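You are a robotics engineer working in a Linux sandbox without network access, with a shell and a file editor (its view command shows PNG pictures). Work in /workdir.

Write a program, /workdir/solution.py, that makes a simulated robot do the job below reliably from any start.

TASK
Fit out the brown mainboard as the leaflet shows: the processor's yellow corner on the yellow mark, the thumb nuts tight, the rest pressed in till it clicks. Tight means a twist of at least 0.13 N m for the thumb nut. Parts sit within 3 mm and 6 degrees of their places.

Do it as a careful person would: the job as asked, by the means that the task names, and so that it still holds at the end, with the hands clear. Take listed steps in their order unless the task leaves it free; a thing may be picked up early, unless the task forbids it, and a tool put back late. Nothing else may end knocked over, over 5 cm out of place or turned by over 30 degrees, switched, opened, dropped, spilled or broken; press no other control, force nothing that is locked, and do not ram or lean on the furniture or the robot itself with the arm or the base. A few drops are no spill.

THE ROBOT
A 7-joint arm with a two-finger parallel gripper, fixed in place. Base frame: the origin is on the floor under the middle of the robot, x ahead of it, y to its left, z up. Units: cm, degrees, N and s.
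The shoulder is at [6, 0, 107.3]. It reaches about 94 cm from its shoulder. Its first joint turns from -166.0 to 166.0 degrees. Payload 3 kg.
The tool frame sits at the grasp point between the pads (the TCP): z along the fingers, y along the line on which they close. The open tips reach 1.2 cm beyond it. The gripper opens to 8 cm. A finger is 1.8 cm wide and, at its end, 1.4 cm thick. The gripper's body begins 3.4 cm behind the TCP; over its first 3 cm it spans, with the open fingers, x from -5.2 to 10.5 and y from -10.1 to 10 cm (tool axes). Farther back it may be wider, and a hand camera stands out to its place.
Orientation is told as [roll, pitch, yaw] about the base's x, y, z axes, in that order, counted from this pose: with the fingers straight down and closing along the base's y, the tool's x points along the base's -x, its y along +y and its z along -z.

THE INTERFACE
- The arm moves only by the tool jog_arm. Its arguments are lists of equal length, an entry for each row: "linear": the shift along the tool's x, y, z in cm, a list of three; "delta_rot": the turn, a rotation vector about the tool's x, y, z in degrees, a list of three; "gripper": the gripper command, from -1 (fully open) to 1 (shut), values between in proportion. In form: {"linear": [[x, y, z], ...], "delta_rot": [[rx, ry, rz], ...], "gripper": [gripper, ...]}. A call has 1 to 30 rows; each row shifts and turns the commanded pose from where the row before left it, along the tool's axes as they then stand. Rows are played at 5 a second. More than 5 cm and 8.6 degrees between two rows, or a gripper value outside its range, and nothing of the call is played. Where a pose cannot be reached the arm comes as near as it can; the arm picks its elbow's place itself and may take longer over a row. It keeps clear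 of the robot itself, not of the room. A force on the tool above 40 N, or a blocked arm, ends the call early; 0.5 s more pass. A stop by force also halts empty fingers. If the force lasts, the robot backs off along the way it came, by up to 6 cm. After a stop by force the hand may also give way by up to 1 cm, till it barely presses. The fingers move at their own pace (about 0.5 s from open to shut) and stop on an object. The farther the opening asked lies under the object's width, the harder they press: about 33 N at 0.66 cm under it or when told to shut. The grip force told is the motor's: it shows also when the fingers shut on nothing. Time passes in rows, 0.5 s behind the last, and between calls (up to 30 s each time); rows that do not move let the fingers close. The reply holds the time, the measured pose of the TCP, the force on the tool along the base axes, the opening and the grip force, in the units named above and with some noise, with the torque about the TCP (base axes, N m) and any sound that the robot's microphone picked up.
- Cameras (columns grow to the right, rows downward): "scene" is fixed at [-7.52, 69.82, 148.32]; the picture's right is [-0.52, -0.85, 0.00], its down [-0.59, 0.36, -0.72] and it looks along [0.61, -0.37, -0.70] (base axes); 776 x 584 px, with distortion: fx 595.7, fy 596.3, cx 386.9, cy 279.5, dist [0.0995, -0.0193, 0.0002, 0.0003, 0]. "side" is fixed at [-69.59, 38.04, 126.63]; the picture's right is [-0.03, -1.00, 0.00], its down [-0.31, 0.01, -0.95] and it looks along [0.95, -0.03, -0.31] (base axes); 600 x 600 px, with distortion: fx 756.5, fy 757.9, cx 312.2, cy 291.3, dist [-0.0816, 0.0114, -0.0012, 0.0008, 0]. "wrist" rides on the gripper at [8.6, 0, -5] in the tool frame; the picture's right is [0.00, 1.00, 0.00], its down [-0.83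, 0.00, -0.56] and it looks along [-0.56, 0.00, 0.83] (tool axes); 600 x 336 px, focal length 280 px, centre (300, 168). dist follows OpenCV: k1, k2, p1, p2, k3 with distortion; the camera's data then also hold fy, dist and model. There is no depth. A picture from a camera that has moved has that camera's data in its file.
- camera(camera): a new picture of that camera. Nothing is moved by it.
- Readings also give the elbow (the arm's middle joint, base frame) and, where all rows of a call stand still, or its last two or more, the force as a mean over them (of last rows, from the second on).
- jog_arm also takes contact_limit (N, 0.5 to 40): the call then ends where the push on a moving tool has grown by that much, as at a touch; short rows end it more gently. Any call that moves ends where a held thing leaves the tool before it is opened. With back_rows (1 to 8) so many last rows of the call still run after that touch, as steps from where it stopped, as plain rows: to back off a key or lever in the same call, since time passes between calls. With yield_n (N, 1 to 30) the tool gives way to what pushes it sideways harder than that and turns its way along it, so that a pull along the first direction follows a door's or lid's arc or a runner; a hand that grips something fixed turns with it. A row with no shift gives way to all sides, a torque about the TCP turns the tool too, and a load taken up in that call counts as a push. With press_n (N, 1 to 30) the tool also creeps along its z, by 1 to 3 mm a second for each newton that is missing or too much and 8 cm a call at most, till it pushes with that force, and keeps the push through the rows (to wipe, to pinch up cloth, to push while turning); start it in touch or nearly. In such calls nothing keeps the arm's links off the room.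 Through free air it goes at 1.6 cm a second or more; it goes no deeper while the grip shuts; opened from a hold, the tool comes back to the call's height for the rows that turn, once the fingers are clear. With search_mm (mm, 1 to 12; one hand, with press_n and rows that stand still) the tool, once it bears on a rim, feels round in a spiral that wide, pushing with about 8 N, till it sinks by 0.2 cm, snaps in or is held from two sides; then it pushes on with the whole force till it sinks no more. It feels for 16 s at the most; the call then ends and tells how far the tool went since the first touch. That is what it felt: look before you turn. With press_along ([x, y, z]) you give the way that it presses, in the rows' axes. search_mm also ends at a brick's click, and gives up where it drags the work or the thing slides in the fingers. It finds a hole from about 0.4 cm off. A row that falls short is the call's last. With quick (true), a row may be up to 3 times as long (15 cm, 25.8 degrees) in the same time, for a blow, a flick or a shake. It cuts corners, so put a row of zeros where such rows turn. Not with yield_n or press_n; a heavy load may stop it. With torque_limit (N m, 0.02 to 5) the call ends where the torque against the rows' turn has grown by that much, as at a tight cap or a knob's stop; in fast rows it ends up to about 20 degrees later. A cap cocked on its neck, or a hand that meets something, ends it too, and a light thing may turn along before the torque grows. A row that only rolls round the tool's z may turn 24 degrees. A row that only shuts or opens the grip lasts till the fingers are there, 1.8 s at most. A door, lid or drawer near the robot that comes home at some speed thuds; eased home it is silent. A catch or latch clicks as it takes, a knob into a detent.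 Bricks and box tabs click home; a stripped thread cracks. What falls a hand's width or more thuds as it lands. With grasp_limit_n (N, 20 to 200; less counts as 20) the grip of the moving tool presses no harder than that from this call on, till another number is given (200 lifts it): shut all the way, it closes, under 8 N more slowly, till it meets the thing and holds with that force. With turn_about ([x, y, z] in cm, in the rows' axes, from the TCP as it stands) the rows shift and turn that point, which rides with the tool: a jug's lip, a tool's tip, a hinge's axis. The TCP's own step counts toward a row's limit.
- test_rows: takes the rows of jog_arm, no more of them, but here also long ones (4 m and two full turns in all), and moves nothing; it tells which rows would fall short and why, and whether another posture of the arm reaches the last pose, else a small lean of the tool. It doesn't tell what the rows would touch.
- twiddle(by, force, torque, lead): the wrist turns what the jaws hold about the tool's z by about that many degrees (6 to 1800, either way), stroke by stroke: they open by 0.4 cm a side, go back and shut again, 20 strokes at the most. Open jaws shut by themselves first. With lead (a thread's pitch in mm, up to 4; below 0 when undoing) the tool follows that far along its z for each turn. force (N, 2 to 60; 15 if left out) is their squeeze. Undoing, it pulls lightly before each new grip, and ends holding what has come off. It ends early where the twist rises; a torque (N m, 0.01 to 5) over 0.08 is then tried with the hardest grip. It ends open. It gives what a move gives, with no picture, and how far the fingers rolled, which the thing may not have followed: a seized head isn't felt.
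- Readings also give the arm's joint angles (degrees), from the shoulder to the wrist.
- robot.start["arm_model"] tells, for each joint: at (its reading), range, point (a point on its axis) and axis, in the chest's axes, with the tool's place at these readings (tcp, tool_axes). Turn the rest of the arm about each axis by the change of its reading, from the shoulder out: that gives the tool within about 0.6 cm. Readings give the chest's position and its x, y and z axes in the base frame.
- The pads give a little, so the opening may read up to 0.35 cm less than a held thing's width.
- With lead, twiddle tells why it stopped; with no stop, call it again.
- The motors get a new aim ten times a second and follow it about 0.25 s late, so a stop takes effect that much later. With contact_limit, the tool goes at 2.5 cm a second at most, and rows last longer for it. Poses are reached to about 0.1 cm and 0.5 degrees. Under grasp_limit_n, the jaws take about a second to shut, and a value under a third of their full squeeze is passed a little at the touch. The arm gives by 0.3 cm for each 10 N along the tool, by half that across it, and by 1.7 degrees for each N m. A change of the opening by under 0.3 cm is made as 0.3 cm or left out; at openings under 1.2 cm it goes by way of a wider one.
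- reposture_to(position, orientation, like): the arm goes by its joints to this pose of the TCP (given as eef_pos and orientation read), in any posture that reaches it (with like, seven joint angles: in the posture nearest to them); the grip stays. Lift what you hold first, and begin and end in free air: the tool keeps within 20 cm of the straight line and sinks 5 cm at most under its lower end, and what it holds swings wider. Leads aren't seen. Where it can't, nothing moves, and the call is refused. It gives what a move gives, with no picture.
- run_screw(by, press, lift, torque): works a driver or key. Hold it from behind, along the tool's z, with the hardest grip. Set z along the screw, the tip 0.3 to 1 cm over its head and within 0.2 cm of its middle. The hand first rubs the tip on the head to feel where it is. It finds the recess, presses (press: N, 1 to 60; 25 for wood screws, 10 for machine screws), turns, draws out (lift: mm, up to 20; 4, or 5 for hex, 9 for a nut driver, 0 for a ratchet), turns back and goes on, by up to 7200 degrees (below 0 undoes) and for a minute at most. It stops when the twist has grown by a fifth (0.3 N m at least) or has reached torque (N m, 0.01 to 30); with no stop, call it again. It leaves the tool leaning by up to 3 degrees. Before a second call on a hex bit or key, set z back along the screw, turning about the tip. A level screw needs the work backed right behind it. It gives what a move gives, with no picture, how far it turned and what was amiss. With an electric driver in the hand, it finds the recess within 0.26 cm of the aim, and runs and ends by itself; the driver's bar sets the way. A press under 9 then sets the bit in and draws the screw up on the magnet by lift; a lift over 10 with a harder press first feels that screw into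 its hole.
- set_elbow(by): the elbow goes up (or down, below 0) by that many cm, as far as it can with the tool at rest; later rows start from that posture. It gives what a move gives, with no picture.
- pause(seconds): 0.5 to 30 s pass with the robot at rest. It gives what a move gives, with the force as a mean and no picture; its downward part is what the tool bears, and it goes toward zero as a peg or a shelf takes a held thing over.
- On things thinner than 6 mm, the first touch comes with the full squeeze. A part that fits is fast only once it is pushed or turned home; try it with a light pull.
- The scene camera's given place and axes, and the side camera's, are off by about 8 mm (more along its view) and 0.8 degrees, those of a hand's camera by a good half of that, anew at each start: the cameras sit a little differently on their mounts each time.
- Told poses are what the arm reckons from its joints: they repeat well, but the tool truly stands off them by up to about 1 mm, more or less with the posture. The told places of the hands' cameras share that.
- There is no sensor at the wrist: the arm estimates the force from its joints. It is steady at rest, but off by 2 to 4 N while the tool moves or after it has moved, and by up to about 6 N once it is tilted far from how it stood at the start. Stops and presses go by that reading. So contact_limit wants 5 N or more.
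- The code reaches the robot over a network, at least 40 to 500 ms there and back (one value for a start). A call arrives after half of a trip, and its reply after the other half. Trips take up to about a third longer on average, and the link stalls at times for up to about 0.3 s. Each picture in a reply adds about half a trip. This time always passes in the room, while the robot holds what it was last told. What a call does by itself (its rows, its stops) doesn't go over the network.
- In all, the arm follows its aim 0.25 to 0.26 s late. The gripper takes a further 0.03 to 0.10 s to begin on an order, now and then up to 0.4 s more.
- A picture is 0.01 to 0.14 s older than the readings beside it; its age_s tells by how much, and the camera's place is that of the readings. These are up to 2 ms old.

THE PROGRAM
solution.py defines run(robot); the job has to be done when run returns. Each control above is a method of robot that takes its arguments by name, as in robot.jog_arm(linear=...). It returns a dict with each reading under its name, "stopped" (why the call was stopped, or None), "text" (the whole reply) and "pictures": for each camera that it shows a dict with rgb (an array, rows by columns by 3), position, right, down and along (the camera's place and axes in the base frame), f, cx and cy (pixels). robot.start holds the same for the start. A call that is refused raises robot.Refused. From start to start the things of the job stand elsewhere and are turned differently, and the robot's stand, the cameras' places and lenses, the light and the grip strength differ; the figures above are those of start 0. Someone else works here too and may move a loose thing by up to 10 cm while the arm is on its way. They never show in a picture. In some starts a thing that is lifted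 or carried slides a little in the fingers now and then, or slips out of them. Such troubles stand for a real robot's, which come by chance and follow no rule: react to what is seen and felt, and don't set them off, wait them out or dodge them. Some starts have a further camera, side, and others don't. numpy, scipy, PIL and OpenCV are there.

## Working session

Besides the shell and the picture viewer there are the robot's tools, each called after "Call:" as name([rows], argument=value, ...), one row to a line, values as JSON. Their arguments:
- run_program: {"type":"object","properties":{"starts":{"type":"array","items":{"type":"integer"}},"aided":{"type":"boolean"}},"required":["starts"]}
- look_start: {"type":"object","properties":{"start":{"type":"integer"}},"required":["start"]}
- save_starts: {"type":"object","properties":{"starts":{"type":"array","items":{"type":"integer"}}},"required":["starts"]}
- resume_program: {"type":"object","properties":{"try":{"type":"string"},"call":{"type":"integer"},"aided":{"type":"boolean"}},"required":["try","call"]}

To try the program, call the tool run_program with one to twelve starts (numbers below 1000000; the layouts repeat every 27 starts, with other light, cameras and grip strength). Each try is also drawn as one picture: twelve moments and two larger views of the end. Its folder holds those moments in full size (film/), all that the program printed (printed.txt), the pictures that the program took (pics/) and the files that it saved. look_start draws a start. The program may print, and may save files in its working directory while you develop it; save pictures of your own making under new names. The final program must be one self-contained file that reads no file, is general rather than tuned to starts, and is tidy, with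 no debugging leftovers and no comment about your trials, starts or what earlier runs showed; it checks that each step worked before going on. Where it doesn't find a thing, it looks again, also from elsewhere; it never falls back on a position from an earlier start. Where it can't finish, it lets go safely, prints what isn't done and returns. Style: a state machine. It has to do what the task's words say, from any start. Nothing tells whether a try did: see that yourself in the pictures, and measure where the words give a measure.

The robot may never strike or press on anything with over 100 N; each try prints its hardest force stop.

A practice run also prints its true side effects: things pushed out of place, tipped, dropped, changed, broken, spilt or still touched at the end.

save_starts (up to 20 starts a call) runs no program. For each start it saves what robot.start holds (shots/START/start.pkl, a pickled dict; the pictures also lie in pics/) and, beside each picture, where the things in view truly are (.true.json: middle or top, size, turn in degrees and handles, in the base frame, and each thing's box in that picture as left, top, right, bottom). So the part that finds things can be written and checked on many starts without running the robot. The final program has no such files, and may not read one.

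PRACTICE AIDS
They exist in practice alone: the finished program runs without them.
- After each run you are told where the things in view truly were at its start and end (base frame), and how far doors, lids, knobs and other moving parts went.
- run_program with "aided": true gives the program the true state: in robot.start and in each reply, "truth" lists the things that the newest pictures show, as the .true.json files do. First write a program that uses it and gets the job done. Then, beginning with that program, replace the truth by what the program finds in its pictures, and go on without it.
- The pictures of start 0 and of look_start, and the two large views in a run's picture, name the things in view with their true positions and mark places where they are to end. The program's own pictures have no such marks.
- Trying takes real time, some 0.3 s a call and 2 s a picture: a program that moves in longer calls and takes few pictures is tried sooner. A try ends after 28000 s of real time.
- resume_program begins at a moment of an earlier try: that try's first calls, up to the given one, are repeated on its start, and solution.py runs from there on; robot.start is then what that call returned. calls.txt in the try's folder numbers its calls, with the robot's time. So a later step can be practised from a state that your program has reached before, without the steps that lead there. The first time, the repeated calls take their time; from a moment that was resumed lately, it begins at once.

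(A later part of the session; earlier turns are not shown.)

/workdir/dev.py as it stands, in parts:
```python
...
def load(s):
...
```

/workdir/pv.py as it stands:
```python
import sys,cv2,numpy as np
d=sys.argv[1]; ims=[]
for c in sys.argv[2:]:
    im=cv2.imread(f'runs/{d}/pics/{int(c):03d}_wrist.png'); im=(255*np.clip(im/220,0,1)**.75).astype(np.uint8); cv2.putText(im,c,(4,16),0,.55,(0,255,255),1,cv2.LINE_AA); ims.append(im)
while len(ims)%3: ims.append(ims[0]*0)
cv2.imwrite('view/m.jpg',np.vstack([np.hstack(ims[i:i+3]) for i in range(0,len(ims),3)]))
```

```bash
cd /workdir; sed -n 1590,2332p solution.py | head -400
```

```text
        if apply(fit.pose, self.kind.outline)[:, 2].min() < TABLE - 1 or not on_bench(fit.pose[:3, 3]):
            return Sighting(place)
        (score,), (shown,) = self.colour_score(fit.pose[None], 1500)
        support, colour = fit.support * fit.count / (fit.count + 3), score / (shown + 0.5)
        details = 0.5 * self.fin_score(fit.pose) if self.kind.shape.finned.any() else 0.25 * self.mark_score(fit.pose)
        likely = 0.12 * flat + 0.03 * place[2, 2] + 0.1 * min(place[2, 2], 0)
        if self.kind is CELL and flat and np.linalg.norm(fit.pose[:3, 3] - CELL.holders[0]) < 0.5:
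            likely += 0.3               # many a grey spot elsewhere looks like it
        merit = support + 0.6 * colour + details + 0.15 * np.log(shown + 0.5) + likely
        return Sighting(fit.pose, flat, support, colour, merit)

    def confirm(self, place, flat):
        """The best sighting at about a pose."""
        return max((self.judge(place, flat, reaches) for reaches in ((3, 2, 2), (6, 3, 2), (12, 6, 3, 2))),
                   key=Sighting.rank)

    def best(self, hints=()):
        """The likeliest sighting. Hints are sightings that may still hold."""
        flat = self.candidates(True, np.zeros((0, 4, 4)))
        free = self.candidates(False, np.concatenate([flat[:4], np.reshape([hint.pose for hint in hints], (-1, 4, 4))]))
        found = [self.confirm(hint.pose, hint.flat) for hint in hints]
        for sighting in found:
            sighting.merit += 0.12
        colourless = {CELL: self.discs, DRIVE: self.strips}.get(self.kind, list)()
        found += [self.judge(place, True, (6, 3, 2)) for place in [*flat, *colourless]]
        found += [self.judge(place, False, (8, 5, 3, 2)) for place in free]
        best = max(found, key=Sighting.rank, default=Sighting(np.eye(4)))
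        flipped = [self.judge(place, best.flat and place[2, :3] @ best.pose[2, :3] > 0.9, (5, 3, 2))
                   for place in best.pose @ self.kind.flips]
        best = max([best] + flipped, key=Sighting.rank)
        return dataclasses.replace(best, pose=self.by_fins(best.pose))


# ---------------------------------------------------------------------------------------------
# The job, as a state machine
# ---------------------------------------------------------------------------------------------

TOUCH = 7.0                             # the force at which a careful move stops, in N
PROBING = 10.0                          # the push for the network card while it may tip over on its slot
DRAGGING = 8.0                          # the push under which a part is dragged
SOFT = 16.0                             # the hardest push that the cell is given
FIRM = 28.0                             # and any other part
PULL = 28.0                             # the hardest pull
NARROWER = 0.8                          # how much narrower than planned a held part may prove
STEADY = 19.0                           # the pull that is kept up on a part that is wedged
STROKES = 9                             # long turns of the wrist that run a nut down
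TORQUES = (0.16, 0.15, 0.14, 0.14)      # the twists that it is then tried with, in N m
ROLLS = 12                              # strokes that take the cell all the way round
TWISTS = (0, 9, -9, 20, -20, 35, -35)   # how far a part may have turned in the fingers
PATIENCE = 7                            # how many setbacks a part may have
CLUTTER = Boxes.of([(-50, 46, -17, 17, TABLE, 5.4)])    # what parts may fill while they are not found
LAID = {PROCESSOR: 0.25, COOLER: 0.25, NUT: 0.72}       # parts without a click: how high over the seat they may stop
SLOTTED = {MEMORY: 0.65, GRAPHICS: 0.6, NETWORK: 0.4}   # cards: the height under which they are in their slots
NUDGES = [(0, 0.2), (0, -0.2), (0.25, 0), (-0.25, 0), (0.5, 0), (-0.5, 0), (0, 0)]      # along and across a slot
EASIEST_FIRST = [FAN, MEMORY, DRIVE, COOLER, SQUARE_SINK, NARROW_SINK, GRAPHICS, NETWORK, PROCESSOR, NUT, CELL]

# Views as (x, y) aimed at, distance, yaw and tilt.
TOUR = [((0, 0), 28, 0, 20), ((-8, 2), 17, -80, -20), ((-7, 3), 17, 0, 40), ((6, 0), 16, 0, -25),
        ((8, 0), 17, 80, -20), ((6, -3), 17, 170, 10)]
SURVEY = [((22, -1), 26, 90, 15), ((29, -1), 33, 0, 20), ((35, -1), 26, -90, 20),
          ((-25, -1), 26, -90, 15), ((-32, -1), 33, 0, 20), ((-37, -1), 26, 90, 20)]
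SWEEP = [((x, y), 27, None, 15) for x, y in ((-46, -6), (-44, 10), (-28, 8), (-26, -8), (-6, -6), (-4, 10), (10, 8),
                                             (12, -8), (28, -8), (26, 10), (40, 8), (42, -6))]


class Job:
    """Each state is a method that does one step, checks it, and returns the state to go on with."""

    def __init__(self, robot):
        self.robot, self.arm = robot, Arm(robot)
        self.parts = [Part(kind) for kind in KINDS for _ in kind.seats]
        self.board = np.eye(4)          # where the board is now
        self.part = None                # the part being worked on
        self.move = None                # the move planned for it
        self.way = None                 # from its grasp to where the hand comes in from
        self.grasp = None               # the tool in its frame while it is held
        self.clue = None                # a point near which it is looked for
        self.jams = 0                   # how often it has stuck on its way in, in this move

    def run(self):
        state = self.find_board
        while state:
            state = state()

    # Moving

    @property
    def others(self):
        return [part for part in self.parts if part is not self.part]

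    def obstacles(self, parts):
        return boxes_of(parts, FIXED + BOARD_BOXES.at(self.board))

    def ruled_out(self):
        """Where the part is not to be looked for."""
        part = self.part
        return boxes_of(self.others) + Part(part.kind, part.mistaken).boxes.grown(0.6)

    def surroundings(self):
        """All that the hand has to keep clear of on its way."""
        parts = self.parts if self.grasp is None else self.others
        unknown = self.grasp is None and any(part.pose is None for part in parts)
        return self.obstacles(parts) + CLUTTER if unknown and self.move is None else self.obstacles(parts)

    def travel(self, end):
        """Takes the hand, and what it holds, over everything to a pose. True if it got there."""
        arm = self.arm
        load = None if self.grasp is None else self.part.kind.body.at(inverse(self.grasp))
        for again in (False, True):
            if again:
                self.go_home()
            path = route(arm, end, self.surroundings(), load)
            stopped = SHORT if path is None else arm.play(path)
            if stopped != SHORT:
                break
        return not stopped and gap(arm.tool, end)[0] < 1

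    def go_home(self):
        """Brings the arm into its plain posture, with the hand high over the mat."""
        place = np.array([np.clip(self.arm.shoulder[0], -20, 20), -6, 28])
        home = pose(place, tool_axes(heading(place - self.arm.shoulder) - 45))
        if max(gap(self.arm.tool, home)) > 3:
            self.arm.unwind(home)

    def descend(self, end, way):
        """Comes in on a pose in stages, each of which corrects the one before. True if it got there."""
        in_line = np.linalg.norm(np.cross((self.arm.tool - end)[:3, 3], unit(way))) < 0.15
        for distance in (np.linalg.norm(way), 2.0, 0.8, 0.0)[int(in_line):]:
            if self.arm.move(shifted(end, unit(way) * distance), contact_limit=TOUCH):
                break
        return gap(self.arm.tool, end)[0] < 0.3

    def let_go(self, place):
        """Opens the fingers round the part, which stands in that pose, and backs away from it."""
        arm = self.arm
        arm.ease()
        arm.set_fingers(openings(arm.width + 0.1)[1])
        self.part.pose, self.grasp = place, None
        arm.shift(way_out(arm, arm.tool, self.part.boxes, self.obstacles(self.others)), 1.5)

    # Looking

    def view_of(self, target, distance, yaw=None, tilt=0.0, others=()):
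        """A list with a new view of the target, or an empty one."""
        self.move, self.arm.opening = None, FULL_OPENING
        end = viewpoint(self.arm, target, distance, self.surroundings(), yaw, tilt, others)
        return [self.arm.look()] if end is not None and self.travel(end) else []

    def views_from(self, wishes):
        return [view for aim, *wish in wishes for view in self.view_of(np.array([*aim, 0.0]), *wish)]

    def views_around(self, target, distance, count):
        views = []
        for _ in range(count):
            views += self.view_of(target, distance, others=views)
        return views

    def sight(self, views, hints=(), near=None):
        """The likeliest sighting of the part; it may also be in a free holder."""
        kind = self.part.kind
        taken = [other.pose for other in self.others if other.kind is kind and other.pose is not None]
        free = [pose(place) for place in kind.holders if all(gap(pose(place), other)[0] > 1 for other in taken)]
        hints = [*hints, *(Sighting(place, True) for place in free)]
        sighting = Search(kind, views, self.ruled_out(), near).best(hints)
        return sighting

    def note(self, sighting, views, examined):
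        """Takes a sighting for the part's place if it is sure, which is returned."""
        part = self.part
        part.pose, self.clue = sighting.pose if sighting.sure else None, sighting.pose[:3, 3]
        part.flat, part.views, part.examined, part.seat = sighting.flat, views, examined, None
        if sighting.sure and part.kind is CELL and not part.lying:
            part.pose = self.true_to(CELL.nearest(part.pose, np.eye(4)), np.eye(4))
        return sighting.sure

    def board_in(self, view, place):
        """The board's pose as a view has it, with the part in that place; None if it isn't about where it was."""
        blockers = boxes_of(self.others + [Part(self.part.kind, place)]).grown(0.15)
        fits = [fit_edges(BOARD, self.board, [view], slack, reaches=reaches, blockers=blockers) for slack, reaches in
                (([0.12, 0.12, 0.12, 0.05, 0.05, 0.1], (4, 2)), ([0.6, 0.6, 0.1, 0.05, 0.05, 2], (20, 12, 6, 3, 2)))]
        fit = fits[1] if fits[1].support > fits[0].support + 0.1 else fits[0]
        if fit.support < 0.3 and fit.count > 100:
            return None
        if fit is fits[1] or gap(fit.pose, self.board)[0] > 0.2:
            self.shift_board(fit.pose)
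        return fit.pose

    def shift_board(self, place):
        """Takes note that the board, with all that is on it, has slid to a pose."""
        place = pose(place[:3, 3] * [1, 1, 0], turn(Z * heading(place[:3, 0])))
        for part in self.parts:
            if part.seat is not None:
                part.pose = place @ inverse(self.board) @ part.pose
        self.board = place

    def check_grasp(self, view):
        """Measures how the part sits in the fingers, where it may have slid or turned. True if it is there."""
        arm, kind, tool = self.arm, self.part.kind, self.arm.tool
        if arm.width < max(0.1, self.move.width - NARROWER):
            return False
        if kind is CELL:
            return True                 # too little of it shows, and its slot centres it
        expected = tool @ inverse(self.grasp)
        fit = fit_edges(kind.shape, expected, [view], [0.15, 0.08, 0.1, 0.3, 0.3, 0.3], tool[:3, :3])
        if fit.support < 0.8:
            down, slack = -retreat(tool) @ tool[:3, :3], [0.3, 0.08, 0.3, 0.5 + np.hypot(*self.move.skew), 6, 0.5]
            rivals = [(fit.support + 0.2, fit)]
            for slide, angle in itertools.product(np.r_[np.outer([0, 0.5, 1.1], down), [0.6 * X, -0.6 * X]], TWISTS):
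                change = pose(0.5 * Z + slide) @ about(Y, angle) @ pose(-0.5 * Z)
                rival = fit_edges(kind.shape, tool @ change @ inverse(self.grasp), [view], slack, tool[:3, :3])
                doubt = np.dot(gap(rival.pose, expected), [0.03, 0.004]) + 0.1 * (rival.count < 0.6 * fit.count)
                rivals.append((rival.support - doubt, rival))
            fit = max(rivals, key=lambda entry: entry[0])[1]
        if fit.support > 0.3:
            self.grasp = inverse(fit.pose) @ tool
        return True

    def check_fins(self, view):
        """Makes sure that a held part with fins is the way round it was taken to be. If not, its pose is set right."""
        part, move, place = self.part, self.move, self.arm.tool @ inverse(self.grasp)
        change = inverse(place) @ Search(part.kind, [view], NOTHING).by_fins(place, 0.25)
        if gap(part.kind.nearest(change, np.eye(4)), np.eye(4))[1] < 10:
            return True
        self.grasp, move.grasp = inverse(change) @ self.grasp, inverse(change) @ move.grasp
        part.pose, move.start, move.end = part.pose @ change, move.start @ change, move.end @ change
        return False

    def setback(self, state):
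        """Counts a step that didn't work, and goes on with that state while there is patience left."""
        self.part.setbacks += 1
        return state if self.part.setbacks <= PATIENCE else self.give_up

    # States: finding things

    def find_board(self):
        """Spots the board in the scene camera's picture, and then from above."""
        arm = self.arm
        for _ in range(2):
            data = self.robot.camera(camera="scene")["pictures"]["scene"]
            for guess in spot_board(View(data, told_pose(data)), (45, 0), 70, np.arange(69.0, 82, 3))[:3]:
                arm.frame = shifted(guess, 4 * Z)
                for view in self.view_of(0 * Z, 32, 0, 20):
                    view.pose = arm.frame @ view.pose
                    near = spot_board(view, guess[:3, 3], 28, guess[2, 3] + np.arange(-7.5, 8, 1.5))[0]
                    view.pose = inverse(near) @ view.pose
                    arm.gains = white_balance([view])
                    view.image *= arm.gains
                    fit = fit_edges(BOARD, self.board, [view], [2, 2, 2, 0.02, 0.02, 3], reaches=(16, 12, 8, 4, 2))
                    if fit.support > 0.45:
                        arm.frame = near @ fit.pose
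                        return self.calibrate
        return self.give_up

    def calibrate(self):
        """Measures the board's pose and the wrist camera's true place from several sides."""
        arm = self.arm
        views = self.views_from(TOUR)
        if len(views) < 3:
            return self.give_up
        told, fits = [view.pose for view in views], []
        for offset in (0 * X, 0.6 * X, -0.6 * X, 0.6 * Y, -0.6 * Y):
            for view, camera in zip(views, told):
                view.pose = camera @ pose(offset)
            fit = fit_edges(BOARD, pose(told[0][:3, :3] @ offset), views, [2, 2, 2, 0.02, 0.02, 3] + [0.5] * 6,
                            reaches=(30, 22, 16, 12, 8, 4, 2, 2))
            fits.append(dataclasses.replace(fit, mount=pose(offset) @ fit.mount))
        fit = max(fits, key=lambda fit: round(fit.support, 1))
        arm.frame, arm.mount = arm.frame @ fit.pose, arm.mount @ fit.mount
        return self.survey if fit.support > 0.4 else self.give_up

    def survey(self):
        """Finds the parts on both sides of the board."""
        views = self.views_from(SURVEY)
        for self.part in sorted(self.parts, key=lambda part: EASIEST_FIRST.index(part.kind)):
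            self.note(self.sight(views), views, False)
        for self.part in self.parts:
            if self.part.pose is None:
                self.look_closely(self.sight(self.part.views), self.part.views)
        return self.choose

    def look_closely(self, sighting, views):
        """Checks a sighting from near by. True if the part is found."""
        views = self.views_around(sighting.pose[:3, 3], 13 + self.part.kind.radius, 2) + views
        return self.note(self.sight(views, [sighting], self.part.pose), views, True)

    def examine(self):
        """Measures a part that doesn't rest squarely."""
        found = self.look_closely(Sighting(self.part.pose, self.part.flat), self.part.views)
        return self.choose if found else self.setback(self.search)

    def search(self):
        """Looks for the part near the clue, and then all over the bench."""
        part = self.part
        last = [] if part.pose is None else [Sighting(part.pose, part.flat)]
        part.pose = part.seat = None
        for place in ([] if self.clue is None else [self.clue]) + [None]:
            views = self.views_from(SWEEP) if place is None else self.views_around(place * [1, 1, 0], 25, 3)
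            if self.look_closely(self.sight(views, last), views):
                return self.choose
        return self.setback(self.uncover)

    def uncover(self):
        """Puts aside a part that leans on something, as that may be the one that is missing."""
        leaning = [part for part in self.others if part.pose is not None and part.seat is None and not part.flat]
        return self.put_aside(sorted(leaning, key=lambda part: -part.kind.radius))

    def refind_board(self):
        """Finds the board again after it has been moved."""
        views = self.views_around(self.board[:3, 3], 30, 2)
        blockers = boxes_of([part for part in self.parts if part.seat is None])
        guesses = [self.board] + [spot_board(view, self.board[:3, 3], 30, [0.0])[0] for view in views]
        fits = [fit_edges(BOARD, guess, views, [2, 2, 0.05, 0.02, 0.02, 4], reaches=(12, 8, 4, 2), blockers=blockers)
                for guess in guesses if views]
        if fits:
            self.shift_board(max(fits, key=lambda fit: fit.support).pose)
        return self.choose

    # States: planning

    def free_seats(self, kind):
        return [seat for seat in kind.seats if all(other.seat != seat for other in self.others)]

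    def plan(self, others, **options):
        move = Planner(self.arm, self.part, others, self.board, **options).next_move(self.free_seats(self.part.kind))
        return move

    def choose(self):
        """Picks the next part in the leaflet's order, and plans its move."""
        steps = [[part for part in self.parts if part.kind in step and not part.done] for step in STEPS]
        waiting = next(filter(None, steps), None)
        if waiting is None:
            return self.finish
        shoulder = self.arm.shoulder
        waiting.sort(key=lambda part: (part.pose is None, KINDS.index(part.kind),
                                       0 if part.pose is None else -np.linalg.norm(part.pose[:3, 3] - shoulder)))
        unseen = [part for part in self.parts if part.pose is None and not part.setbacks]
        for self.part in unseen + waiting:
            part = self.part
            if part.pose is None:
                self.clue = np.array(part.kind.holders[0]) if part.kind.holders else None
                return self.search
            if not part.flat and not part.examined:
                return self.examine
            self.move = self.plan(self.others)
            if np.isfinite(self.move.cost):
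                return self.approach
        return self.setback(self.make_room)

    def make_room(self):
        """Puts aside a loose part that is in the way of the one whose turn it is."""
        part = self.part
        needed = part.boxes + part.kind.body.at(self.board @ pose(self.free_seats(part.kind)))
        distances = {other: other.boxes.room(needed, 12).min() for other in self.others
                     if other.pose is not None and other.seat is None and other.kind.rests}
        near = sorted((other for other in distances if distances[other] < 12), key=distances.get)
        for other in near[:3]:
            if np.isfinite(self.plan([p for p in self.others if p is not other]).cost):
                return self.put_aside([other] + near)
        return self.put_aside(near) if part.examined else self.examine

    def put_aside(self, parts):
        """Plans a move out of the way for the first of these parts that has one."""
        stuck = self.part
        for self.part in [part for part in parts if not part.moved_aside]:
            part = self.part
            if part.flat or part.examined or self.look_closely(Sighting(part.pose), part.views):
                self.move = self.plan(self.others, aside=True)
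                if np.isfinite(self.move.cost):
                    return self.approach
        self.part = stuck
        return self.choose if stuck.pose is None else self.relocate

    def relocate(self):
        """Plans to put a part that has no way on down in a free spot, with the side down that is down now."""
        self.move = self.plan(self.others, aside=True, more_rests=(-self.part.pose[2, :3],))
        return self.approach if np.isfinite(self.move.cost) else self.drag

    # States: moving a part

    def drag(self):
        """Drags a part that can't be taken into the open. If there is no way, it may have been a look-alike."""
        arm, part = self.arm, self.part
        way = Planner(arm, part, self.others, self.board).drag()
        self.clue, arm.opening = part.pose[:3, 3], 0.0
        if way is None:
            part.mistaken = part.pose if part.setbacks in (4, 5) else None
        elif self.travel(shifted(way[0], 2.5 * Z)):
            if arm.move(shifted(way[0], -0.5 * Z), 0.3, contact_limit=TOUCH):
                arm.push(DRAGGING)
                arm.shift(way[1], 0.25, contact_limit=SOFT)
                arm.ease()
            arm.shift(HOVER * Z)
        return self.search

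    def approach(self):
        """Goes to just short of the grasp, and makes sure that the part is where it was seen."""
        arm, part, move = self.arm, self.part, self.move
        arm.opening = openings(move.width, move.skew)[0]
        self.way = way_out(arm, move.tool, part.boxes, self.obstacles(self.others))
        if not self.travel(shifted(move.tool, self.way)):
```

```bash
cd /workdir; sed -n 1990,2332p solution.py
```

```text
            part.failed.append(move.tool)
            return self.setback(self.examine)
        view = arm.look()
        here = Search(part.kind, [view], self.ruled_out()).confirm(part.pose, part.flat)
        self.clue = part.pose[:3, 3]
        if not here.sure and not (part.examined and here.support + here.colour > 0.6):
            part.failed.append(move.tool)
            return self.setback(self.search)
        best = Search(part.kind, [view] + part.views, self.ruled_out(), here.pose).best([here])
        place = part.kind.nearest(best.pose, move.start)
        if gap(place, move.start)[0] > 0.6 or gap(place, move.start)[1] > 12:
            self.note(best, [view] + part.views, False)
            return self.setback(self.search if part.pose is None else self.examine)
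        if part.flat and best.flat and part.kind is not CELL:
            place = part.kind.nearest(here.pose, move.start)
        part.pose = move.start = self.true_to(place, move.start)
        return self.take

    def true_to(self, place, planned):
        """A measured pose, but for a round part without the turn about its axis, which tells nothing."""
        axis, count = self.part.kind.turns
        if count < 8:
            return place
        return pose(place[:3, 3], turn(swing(planned[:3, :3] @ axis, place[:3, :3] @ axis)) @ planned[:3, :3])

    def take(self):
        """Takes the part and lifts it."""
        arm, part, move = self.arm, self.part, self.move
        if self.descend(move.tool, self.way):
            if part.lying:
                arm.shift(-0.4 * Z, 0.1, contact_limit=TOUCH)   # its edge is thin, so the tips feel for the ground
            arm.set_fingers(0.0)
            if max(0.1, move.width - NARROWER) < arm.width < move.width + 0.45 + np.hypot(*move.skew) / 25:
                grasp = inverse(move.start) @ askew(arm.tool, *np.negative(move.skew))
                self.grasp = grasp @ pose(Y * (inverse(grasp) @ move.grasp)[1, 3])
                part.seat, self.jams = None, 0
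                return self.lift
            if arm.width < 0.1 and part.kind is CELL and not part.lying:
                part.mistaken = part.pose                       # an empty holder looks much like it
            arm.set_fingers(openings(move.width, move.skew)[0])
        part.failed.append(move.tool)
        arm.shift(self.way)
        return self.setback(self.search)

    def lift(self):
        """Lifts the part, unless it won't come."""
        arm, part, move = self.arm, self.part, self.move
        arm.ease()
        if part.kind is MEMORY and part.flat and move.skew[0]:
            self.draw_out()
        top = shifted(arm.tool, 2.5 * Z)
        if arm.move(top, 0.3, contact_limit=PULL):
            self.work_loose(top)
        if arm.width < 0.1:
            return self.dropped
        if gap(arm.tool, top)[0] < 1.5:
            return self.carry
        self.let_go(move.start)
        part.failed.append(move.tool)
        part.setbacks += PATIENCE // 2
        return self.setback(self.search)

    def work_loose(self, top):
        """Keeps up a steady pull on a part that is wedged, for as long as it comes, up to the height of a pose."""
        arm, heights = self.arm, [-np.inf] * 5
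        for _ in range(100):
            if arm.width < 0.1 or arm.tool[2, 3] > top[2, 3] or heights[-1] < heights[-5] + 0.08:
                break
            if arm.force[2] > -STEADY:
                arm.shift(np.r_[SIDE_GIVE * arm.force[:2], 0.12])
            else:
                arm.call("pause", seconds=15)
                heights.append(arm.tool[2, 3])

    def draw_out(self):
        """Raises a stick over its holder's end stop, and draws it lengthwise out of the far cheeks. Held askew it
        binds there, so the hand gives way sideways, and squares up as far as its reach allows."""
        arm, move = self.arm, self.move
        start, twist = arm.tool, move.skew[0]
        along, across = move.start[:3, :2].T * np.sign(move.grasp[0, 3])
        for _ in range(24):
            gone = (arm.tool - start)[:3, 3]
            if gone @ along > 2.5 or arm.width < 0.1 or abs(arm.force[2]) > PULL:
                break
            step = 0.2 * Z if gone[2] < 1.2 else 0.4 * along
            aim = shifted(arm.tool, step + 1.2 * SIDE_GIVE * across * (arm.force @ across))
            undone = np.sign(twist) * np.clip(5 * arm.spare_reach(aim) + 0.8, 0, min(abs(twist), 2))
            arm.move(askew(aim, -undone, 0))
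            twist -= undone

    def carry(self):
        """Brings the part over its goal, and measures both there."""
        arm, part, move = self.arm, self.part, self.move
        entry = part.kind.entry if move.role == "seat" else 0.0
        arrived = self.travel(shifted(move.end, Z * (entry + 1.5)) @ self.grasp)
        view = arm.look()
        planned = arm.tool @ inverse(self.grasp)
        if not self.check_grasp(view):
            return self.dropped
        self.grasp = inverse(self.true_to(arm.tool @ inverse(self.grasp), planned)) @ arm.tool
        if not arrived:
            self.jams += 1
            arm.shift(2 * Z)
            return self.setback(self.carry if self.jams < 2 else self.take_back)
        distance, angle = gap(arm.tool @ inverse(self.grasp), planned)
        if distance > 0.5 or angle > 5:
            if self.hand_fits():
                return self.setback(self.carry)
            if part.kind.rests:
                return self.setback(self.take_back)
            self.grasp = move.grasp     # its slot will turn it back in the fingers
        if not self.check_fins(view) and move.role == "seat":
            return self.setback(self.take_back)
        if move.role != "seat":
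            return self.stand_up if move.role == "prop" and part.kind is CELL else self.set_down
        seat = self.seat_at(move.end)
        twin = inverse(self.board @ pose(seat)) @ move.end
        board = self.board_in(view, arm.tool @ inverse(self.grasp))
        if board is None:
            return self.setback(self.take_back)
        move.end = board @ pose(seat) @ part.kind.nearest(np.eye(4), twin)
        return self.insert

    def seat_at(self, place):
        return min(self.part.kind.seats, key=lambda seat: np.linalg.norm(apply(self.board, seat) - place[:3, 3]))

    def hand_fits(self):
        """Whether the hand can bring the part to its goal as it holds it now."""
        tools, obstacles = (self.move.end @ self.grasp)[None], self.obstacles(self.others)
        room = least_room(HAND_BOXES + finger_boxes(self.arm.width, self.arm.width + 0.7), tools, obstacles, 1)
        return room[0] > -0.1 and np.isfinite(arm_cost(self.arm, tools, obstacles)[0])

    def take_back(self):
        """Turns the move into one that puts the part down again."""
        self.part.failed.append(self.move.end @ self.move.grasp)
        self.move.end = Planner(self.arm, self.part, self.others, self.board).put_down(self.grasp, self.move.width)
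        self.move.role = "start"
        return self.carry

    def dropped(self):
        """The fingers are empty: the part is to be looked for under them."""
        self.clue, self.grasp = self.arm.tool[:3, 3], None
        return self.setback(self.search)

    def height(self):
        """How far the held part is above its goal."""
        return (self.arm.tool @ inverse(self.grasp) - self.move.end)[2, 3]

    def lower(self, entry):
        """Lowers the part towards its goal till it meets something."""
        tool = self.move.end @ self.grasp
        for height in (entry + 0.8, entry + 0.4, entry + 0.15, entry - 0.15, -0.35):
            if self.arm.move(shifted(tool, Z * height), 0.2 if height < entry else 1.0, contact_limit=TOUCH):
                break

    def set_down(self):
        """Stands the part on the mat, and sees how it has come to rest."""
        part, move = self.part, self.move
        self.lower(0.0)
        if self.arm.width < 0.1:
            return self.dropped
        lying = part.lying
        self.let_go(move.end)
        part.moved_aside, part.mistaken = True, None
        if lying:
            part.pose, self.clue = None, move.end[:3, 3]
            return self.setback(self.search)
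        views = [self.arm.look()]
        found = self.note(Search(part.kind, views, self.ruled_out()).confirm(move.end, True), views, False)
        if move.role == "start":
            return self.refind_board
        return self.choose if found else self.search

    def stand_up(self):
        """Swivels the cell between the pads by pressing its lower rim against a block, till it hangs straight down."""
        arm, move = self.arm, self.move
        slanted = move.end @ self.grasp
        back = unit(slanted[:3, 2] * [1, 1, 0])
        place = pose(move.end[:3, 3], turn(Z * (heading(back) + 90)))
        upright = pose(place[:3, 3], turn(swing(slanted[:3, 2], -Z))) @ shifted(slanted, -place[:3, 3])
        for tool in (shifted(slanted, 1.2 * back + 1.5 * Z), shifted(slanted, 1.2 * back - 0.1 * Z), slanted, upright):
            arm.move(tool, 0.3, contact_limit=2 * TOUCH)
        self.grasp, move.role = inverse(place) @ upright, "spot"
        arm.shift(0.5 * back + Z, 0.3)
        for yaw in (0, 180):
            move.end = pose(CELL.holders[0] + 0.2 * Z, turn(Z * yaw))
            if self.hand_fits():
                break
        return self.carry

    def insert(self):
        """Sets the part into its seat, and presses it home if it is of those that click."""
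        arm, kind = self.arm, self.part.kind
        arm.clicked = False
        self.lower(kind.entry)
        arm.push(GENTLE)
        if kind in SLOTTED:
            self.slot_in()
        elif self.jams and self.caught():
            arm.play([arm.tool] * 30, press_n=10, search_mm=2 + self.jams, press_along=(-arm.tool[2, :3]).tolist())
        astride = kind in SLOTTED and self.caught()
        if kind is CELL:
            self.roll_home()
        elif kind not in LAID and (self.jams or not astride):
            arm.push(FIRM)
        if arm.width < 0.1:
            return self.dropped
        down = not astride and self.height() < (LAID | SLOTTED).get(kind, 0.3)
        if arm.clicked or down or self.jams and not kind.rests:
            return self.release
        self.jams += 1
        arm.ease()
        arm.shift(Z * (kind.entry + 1.5 - self.height()), 0.8)
        return self.setback(self.carry if self.jams < 3 else self.take_back)

    def caught(self):
        """Whether the held part has stopped on the rim of its seat."""
        arm, kind = self.arm, self.part.kind
        return not arm.clicked and arm.width > 0.1 and self.height() > (LAID | SLOTTED).get(kind, kind.entry - 0.2)

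    def roll_home(self):
        """Pushes the cell. If it is down in its slot and hasn't clicked, rolls it there, stroke by stroke."""
        arm = self.arm
        arm.push(SOFT)
        tools = self.move.end @ about(Y, np.arange(-40, 41, 5)[:, None]) @ self.grasp
        room = least_room(HAND_BOXES + finger_boxes(arm.width, 1.3), tools, self.obstacles(self.others), 1)
        tools = tools[(room > 0.03) & arm.solve(tools)[1]][:10]
        for _ in range(ROLLS if len(tools) and self.height() < 0.3 else 0):
            if arm.clicked or arm.width < 0.1:
                break
            arm.ease()
            arm.set_fingers(1.3)
            arm.move(tools[0])
            arm.set_fingers(0.0)
            arm.play(list(tools), contact_limit=SOFT)
            self.grasp = inverse(self.move.end) @ tools[-1]
            arm.push(SOFT)

    def slot_in(self):
        """Pushes a card into the mouth of its slot. While it is caught, feels for that a little off the aim."""
        arm, kind = self.arm, self.part.kind
        most = PROBING if kind is NETWORK else FIRM
        along, across = self.move.end[:3, :2].T[::1 if kind is MEMORY else -1]
        arm.push(most)
        for lengthwise, sideways in NUDGES:
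            if not self.caught():
                break
            arm.ease()
            offset = lengthwise * along + sideways * across + Z * (self.height() + 0.3)
            for _ in range(2):
                arm.move(shifted(self.move.end @ self.grasp, offset), 0.15, contact_limit=TOUCH + 3)
            arm.push(most)

    def release(self):
        """Lets go of the part on its seat, and checks by sight that it sits there."""
        arm, part, move = self.arm, self.part, self.move
        part.seat = self.seat_at(move.end)
        self.let_go(shifted(move.end, Z * 0.54 * (part.kind is NUT)))
        if arm.clicked and part.kind not in LAID:
            part.done = True
            return self.choose
        if not self.sits(arm.look()):
            self.clue = part.pose[:3, 3]
            return self.setback(self.search)
        if part.kind is NUT:
            return self.tighten
        part.done = part.kind in LAID
        return self.choose if part.done else self.press

    def sits(self, view):
        """Whether a view shows the part on its seat. Its pose is set to what is seen."""
        part = self.part
        board = self.board_in(view, part.pose)
        seat = part.kind.nearest((self.board if board is None else board) @ pose(part.seat), part.pose)
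        fit = max((fit_edges(part.kind.shape, part.pose, [view], [0.2, 0.2, 0.1, 2, 2, 3], reaches=(reach, 4, 2),
                             blockers=boxes_of(self.others)) for reach in (4, 10)), key=lambda fit: fit.support)
        part.pose = self.true_to(fit.pose, seat)
        off, angle = (part.pose - seat)[:3, 3], gap(part.pose, seat)[1]
        down = off[2] < LAID.get(part.kind, 0.5) + 0.1
        return fit.support > 0.35 and np.hypot(*off[:2]) < 0.25 and down and angle < 5

    def press(self):
        """Presses a part that hasn't clicked yet with the tips of the shut fingers."""
        arm, part = self.arm, self.part
        self.clue = part.pose[:3, 3]
        tool = upright_over(arm, apply(part.pose, part.kind.push) + TIP * Z, 0.0, self.obstacles(self.others))
        arm.opening = 0.0
        if tool is not None and self.travel(shifted(tool, 2.5 * Z)):
            arm.move(shifted(tool, -0.4 * Z), 0.3, contact_limit=TOUCH)
            arm.push(FIRM + 4)
            arm.ease()
            arm.shift(HOVER * Z)
        if not arm.clicked:
            return self.setback(self.search)
        part.pose, part.done = part.kind.nearest(self.board @ pose(part.seat), part.pose), True
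        return self.choose

    def tighten(self):
        """Runs the nut down its stud with long strokes of the wrist, and tries its twist."""
        arm, part = self.arm, self.part
        seat = apply(self.board, part.seat)
        self.clue, arm.opening = seat, 2.7
        middle = heading(seat - arm.shoulder) - (arm.kinematics.low[6] + arm.kinematics.high[6]) / 2 - 90
        tool = pose([*part.pose[:2, 3], 5.3], tool_axes(middle + 120))
        if not (self.travel(shifted(tool, 3 * Z)) and self.descend(tool, 3 * Z)):
            arm.shift(HOVER * Z)
            return self.setback(self.search)
        for _ in range(STROKES):
            rolls = np.r_[0, 0, np.arange(1, 11), [10] * 3, np.arange(9, -1, -1)] * 23.9
            stopped = arm.play([tool @ about(Z, roll) for roll in rolls], [2.7] + [0.0] * 13 + [2.7] * 11)
            if stopped:
                break
        arm.move(tool @ about(Z, 120))
        tight = False
        for torque in TORQUES:
            if not tight:
                tight = "torque asked for" in (arm.call("twiddle", by=900, lead=0.8, torque=torque, force=40) or "")
        arm.set_fingers(2.7)
        arm.shift(HOVER * Z)
        part.pose = pose(seat)
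        part.done = self.sits(arm.look()) and tight
        return self.choose if part.done else self.setback(self.search)

    # States: the end

    def finish(self):
        self.arm.shift(12 * Z)
        print("The board is fitted out.")

    def give_up(self):
        """Puts down what is held, takes the hand away, and tells what is left."""
        if self.grasp is not None:
            self.take_back()
            if not self.travel(shifted(self.move.end, 1.5 * Z) @ self.grasp):
                self.go_home()
            self.arm.shift(Z * (TABLE - self.arm.tool[2, 3]), 0.4, contact_limit=TOUCH)
            self.let_go(self.arm.tool @ inverse(self.grasp))
        self.arm.shift(10 * Z)
        print("Not done:", ", ".join(part.kind.name for part in self.parts if not part.done))


def run(robot):
    Job(robot).run()
```

```bash
cd /workdir; python pv.py 053_start117 029 032 035 106 109 146 151 159 172 183 210 218 && cp view/m.jpg view/m117.jpg; python pv.py 053_start123 447 449 465 470 481 489 612 616 622 625 628 && cp view/m.jpg view/m123.jpg; ls runs/053_start117/film runs/053_start123/film; for d in runs/053_start*; do echo $d calls=$(wc -l < $d/calls.txt) cams=$(grep -c camera $d/calls.txt) end="$(tail -1 $d/calls.txt)" $(cat $d/printed.txt | cut -c1-40); done; python - <<'E'
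import json
for n in (222,261,263):
    d=json.load(open(f'/workdir/runs/053_start117/pics/{n}_wrist.json')); print(n,{k:d[k] for k in d if k in('position','along')})
E
cat src_v53/z_dev.py | head -70
```

```text
runs/053_start117/film:
00_0s.png
01_19s.png
02_54s.png
03_114s.png
04_146s.png
05_185s.png
06_233s.png
07_294s.png
08_373s.png
09_495s.png
10_614s.png
11_748s.png

runs/053_start123/film:
00_0s.png
01_46s.png
02_113s.png
03_161s.png
04_205s.png
05_294s.png
06_364s.png
07_512s.png
08_638s.png
09_891s.png
10_1044s.png
11_1201s.png
runs/053_start116 calls=418 cams=54 end=418 938.4 s jog_arm The board is fitted out.
runs/053_start117 calls=251 cams=57 end=251 748.1 s jog_arm Not done: coin cell, finned cooler, thum
runs/053_start118 calls=524 cams=75 end=524 1257.8 s jog_arm The board is fitted out.
runs/053_start119 calls=468 cams=69 end=468 1042.5 s jog_arm The board is fitted out.
runs/053_start120 calls=473 cams=68 end=473 1167.3 s jog_arm The board is fitted out.
runs/053_start121 calls=514 cams=67 end=514 1225.1 s jog_arm The board is fitted out.
runs/053_start122 calls=462 cams=60 end=462 1069.3 s jog_arm The board is fitted out.
runs/053_start123 calls=588 cams=80 end=588 1201.0 s jog_arm Not done: graphics card, network card
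runs/053_start124 calls=448 cams=57 end=448 989.3 s jog_arm The board is fitted out.
runs/053_start125 calls=626 cams=117 end=626 1365.3 s jog_arm The board is fitted out.
runs/053_start126 calls=520 cams=63 end=520 1084.5 s jog_arm The board is fitted out.
runs/053_start127 calls=426 cams=54 end=426 1110.3 s jog_arm The board is fitted out.
222 {'position': [32.82, 42.19, 84.78], 'along': [-0.4049, 0.393, -0.8256]}
261 {'position': [18.1, 59.96, 97.57], 'along': [0.4174, -0.1164, -0.9012]}
263 {'position': [27.1, 51.48, 83.78], 'along': [0.3996, 0.3911, -0.8291]}


# ---- development only ----
import pickle, time, traceback
np.set_printoptions(suppress=True, precision=2, linewidth=200)
DEV = dict(n=0, robot=None, t0=time.time(), job=None)
def fmt(a):
    if isinstance(a, Fit): return f"[sup {a.support:.2f} n {a.count} at {a.pose[:3,3]}]"
    if isinstance(a, Sighting): return f"[sup {a.support:.2f} col {a.colour:.2f} m {a.merit:.2f} {'flat' if a.flat else 'FREE'} {'' if a.sure else 'UNSURE'} at {a.pose[:3,3].round(1)} up {a.pose[2,:3].round(1)}]"
    if isinstance(a, Move):
        if not np.isfinite(a.cost): return 'NONE'
        f=lambda t:f"lean {angle_between(t[:3,2],-Z):.0f} yaw {(split_axes(t[:3,:3])[1]-90+180)%360-180:.0f}"
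        return f"cost {a.cost:.1f} skew {a.skew} w {a.width:.1f} at {a.grasp[:3,3]} {f(a.tool)} -> {a.role} {a.end[:3,3].round(1)} {f(a.end@a.grasp)}"
    if isinstance(a, np.ndarray) and a.shape == (4, 4): return f"{a[:3,3]}r{rotvec(a[:3,:3]).round(1)}"
    if isinstance(a, float): return f"{a:.2f}"
    return str(a).replace('\n',' | ')
def overlay(shape,place,view,half=None,size=440,reach=2,blockers=None,gamma=.7):
    c=view.project(apply(place,shape.corners)); c=np.clip(c,-20,view.size+20); mid=(c.min(0)+c.max(0))/2
    half=half or max((c.max(0)-c.min(0))*[1,4/3])/2*1.15+25
    sc=size/(2*half); A=np.array([[sc,0,size/2-sc*mid[0]],[0,sc,size*3/8-sc*mid[1]]])
    im=cv2.warpAffine((255*np.clip(view.image/200,0,1)**gamma).astype(np.uint8)[:,:,::-1],A,(size,size*3//4),flags=cv2.INTER_CUBIC)
    k,px,n,off,sco=trace_edges(shape,place,view,reach,blockers)
    good=(sco*np.exp(-.5*(off/.5)**2)).sum(1)>.12
    for p,g in zip(px@A[:,:2].T+A[:,2],good): cv2.circle(im,(int(p[0]*16),int(p[1]*16)),18,(0,255,0) if g else (0,0,255),-1,cv2.LINE_AA,4)
    return im
def log(*a, view=None, shape=None):
    a=list(a)
    if len(a)>2 and isinstance(a[1],(Fit,Sighting)) and isinstance(a[2],np.ndarray) and a[2].shape==(4,4):
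        d=pose(a[1].pose[:3,3]-a[2][:3,3],a[1].pose[:3,:3]@a[2][:3,:3].T); a[2]='d '+fmt(d)
    r=DEV['robot']; tag=''
    if isinstance(view,list):
        view=[v for v in view if v.inside(v.project(a[1].pose[:3,3]))]; view=min(view,key=lambda v:np.linalg.norm(v.eye-a[1].pose[:3,3]),default=None)
        a.insert(2,DEV['job'].part.kind.name)
    if view is not None:
        DEV['n']+=1; tag=f"#{DEV['n']}"
        im=overlay(shape,a[1].pose,view); cv2.putText(im,f"{tag} {a[0]} {a[1].support:.2f}",(4,16),0,.55,(0,255,255),1,cv2.LINE_AA)
        cv2.imwrite(f"o{DEV['n']:03d}.jpg",im)
    if r is None: print(*map(fmt,a)); return
    with open('log.txt','a') as f: print(f"{r.calls} t{r.clock:.0f}",tag,*map(fmt,a),file=f)
    if a[0]=='==' and a[1] in('choose','give_up','finish'):
        j=DEV['job']
        with open('states.pkl','ab') as f: pickle.dump(dict(call=r.calls,frame=j.arm.frame,mount=j.arm.mount,gains=j.arm.gains,board=j.board,opening=j.arm.opening,
            parts=[(p.kind.name,p.pose,p.flat,p.seat,p.done,p.moved_aside) for p in j.parts]),f)
class Spy:
    def __init__(s,r): s.r=r; s.start=r.start; s.Refused=r.Refused; s.calls=0; s.clock=0
    def __getattr__(s,name):
        def f(**k):
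            try: o=getattr(s.r,name)(**k)
            except s.Refused as e: log('REFUSED',name,str(e)[:200]); raise
            s.calls+=1; s.clock=o.get('clock',s.clock)
            with open('replies.txt','a') as g: print(s.calls,name,{q:(v if q not in('linear','delta_rot','gripper') else len(v)) for q,v in k.items()},o['text'].replace('\n',' | ')[:1100],file=g)
            for line in o['text'].split('\n'):
                if line.startswith('heard') and line!='heard: snap' or line.startswith('stopped') and 'as much as was asked' not in line: log('!!',line[:160])
            if name=='camera' and k['camera']=='wrist':
                d=dict(o['pictures']['wrist']); d.pop('rgb'); o2=DEV['job'].arm.reply; d.update(call=s.calls,width=o2['grip_width'],eef=o2['eef_pos'],ori=o2['orientation'])
                with open('cams.pkl','ab') as g: pickle.dump(d,g)
            return o
        return f
def run(robot):
    DEV['robot']=Spy(robot); DEV['job']=job=Job(DEV['robot'])
    try:
        if 'RESUME' in globals():
            R=RESUME; K={k.name:k for st in STEPS for k in st}; a=job.arm; A=lambda x:None if x is None else np.array(x)
            a.frame,a.mount,a.gains,job.board,a.opening=A(R['frame']),A(R['mount']),A(R['gains']),A(R['board']),R['opening']
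            job.parts=[Part(K[n],A(p),flat=f,seat=s,done=d,moved_aside=m) for n,p,f,s,d,m in R['parts']]; DEV['robot'].calls=R['call']
            job.find_board=job.choose
        job.run()
    except Exception: print(traceback.format_exc())
    print('real',round(time.time()-DEV['t0']),'setbacks',[(p.kind.name,p.setbacks) for p in job.parts if p.setbacks])
```

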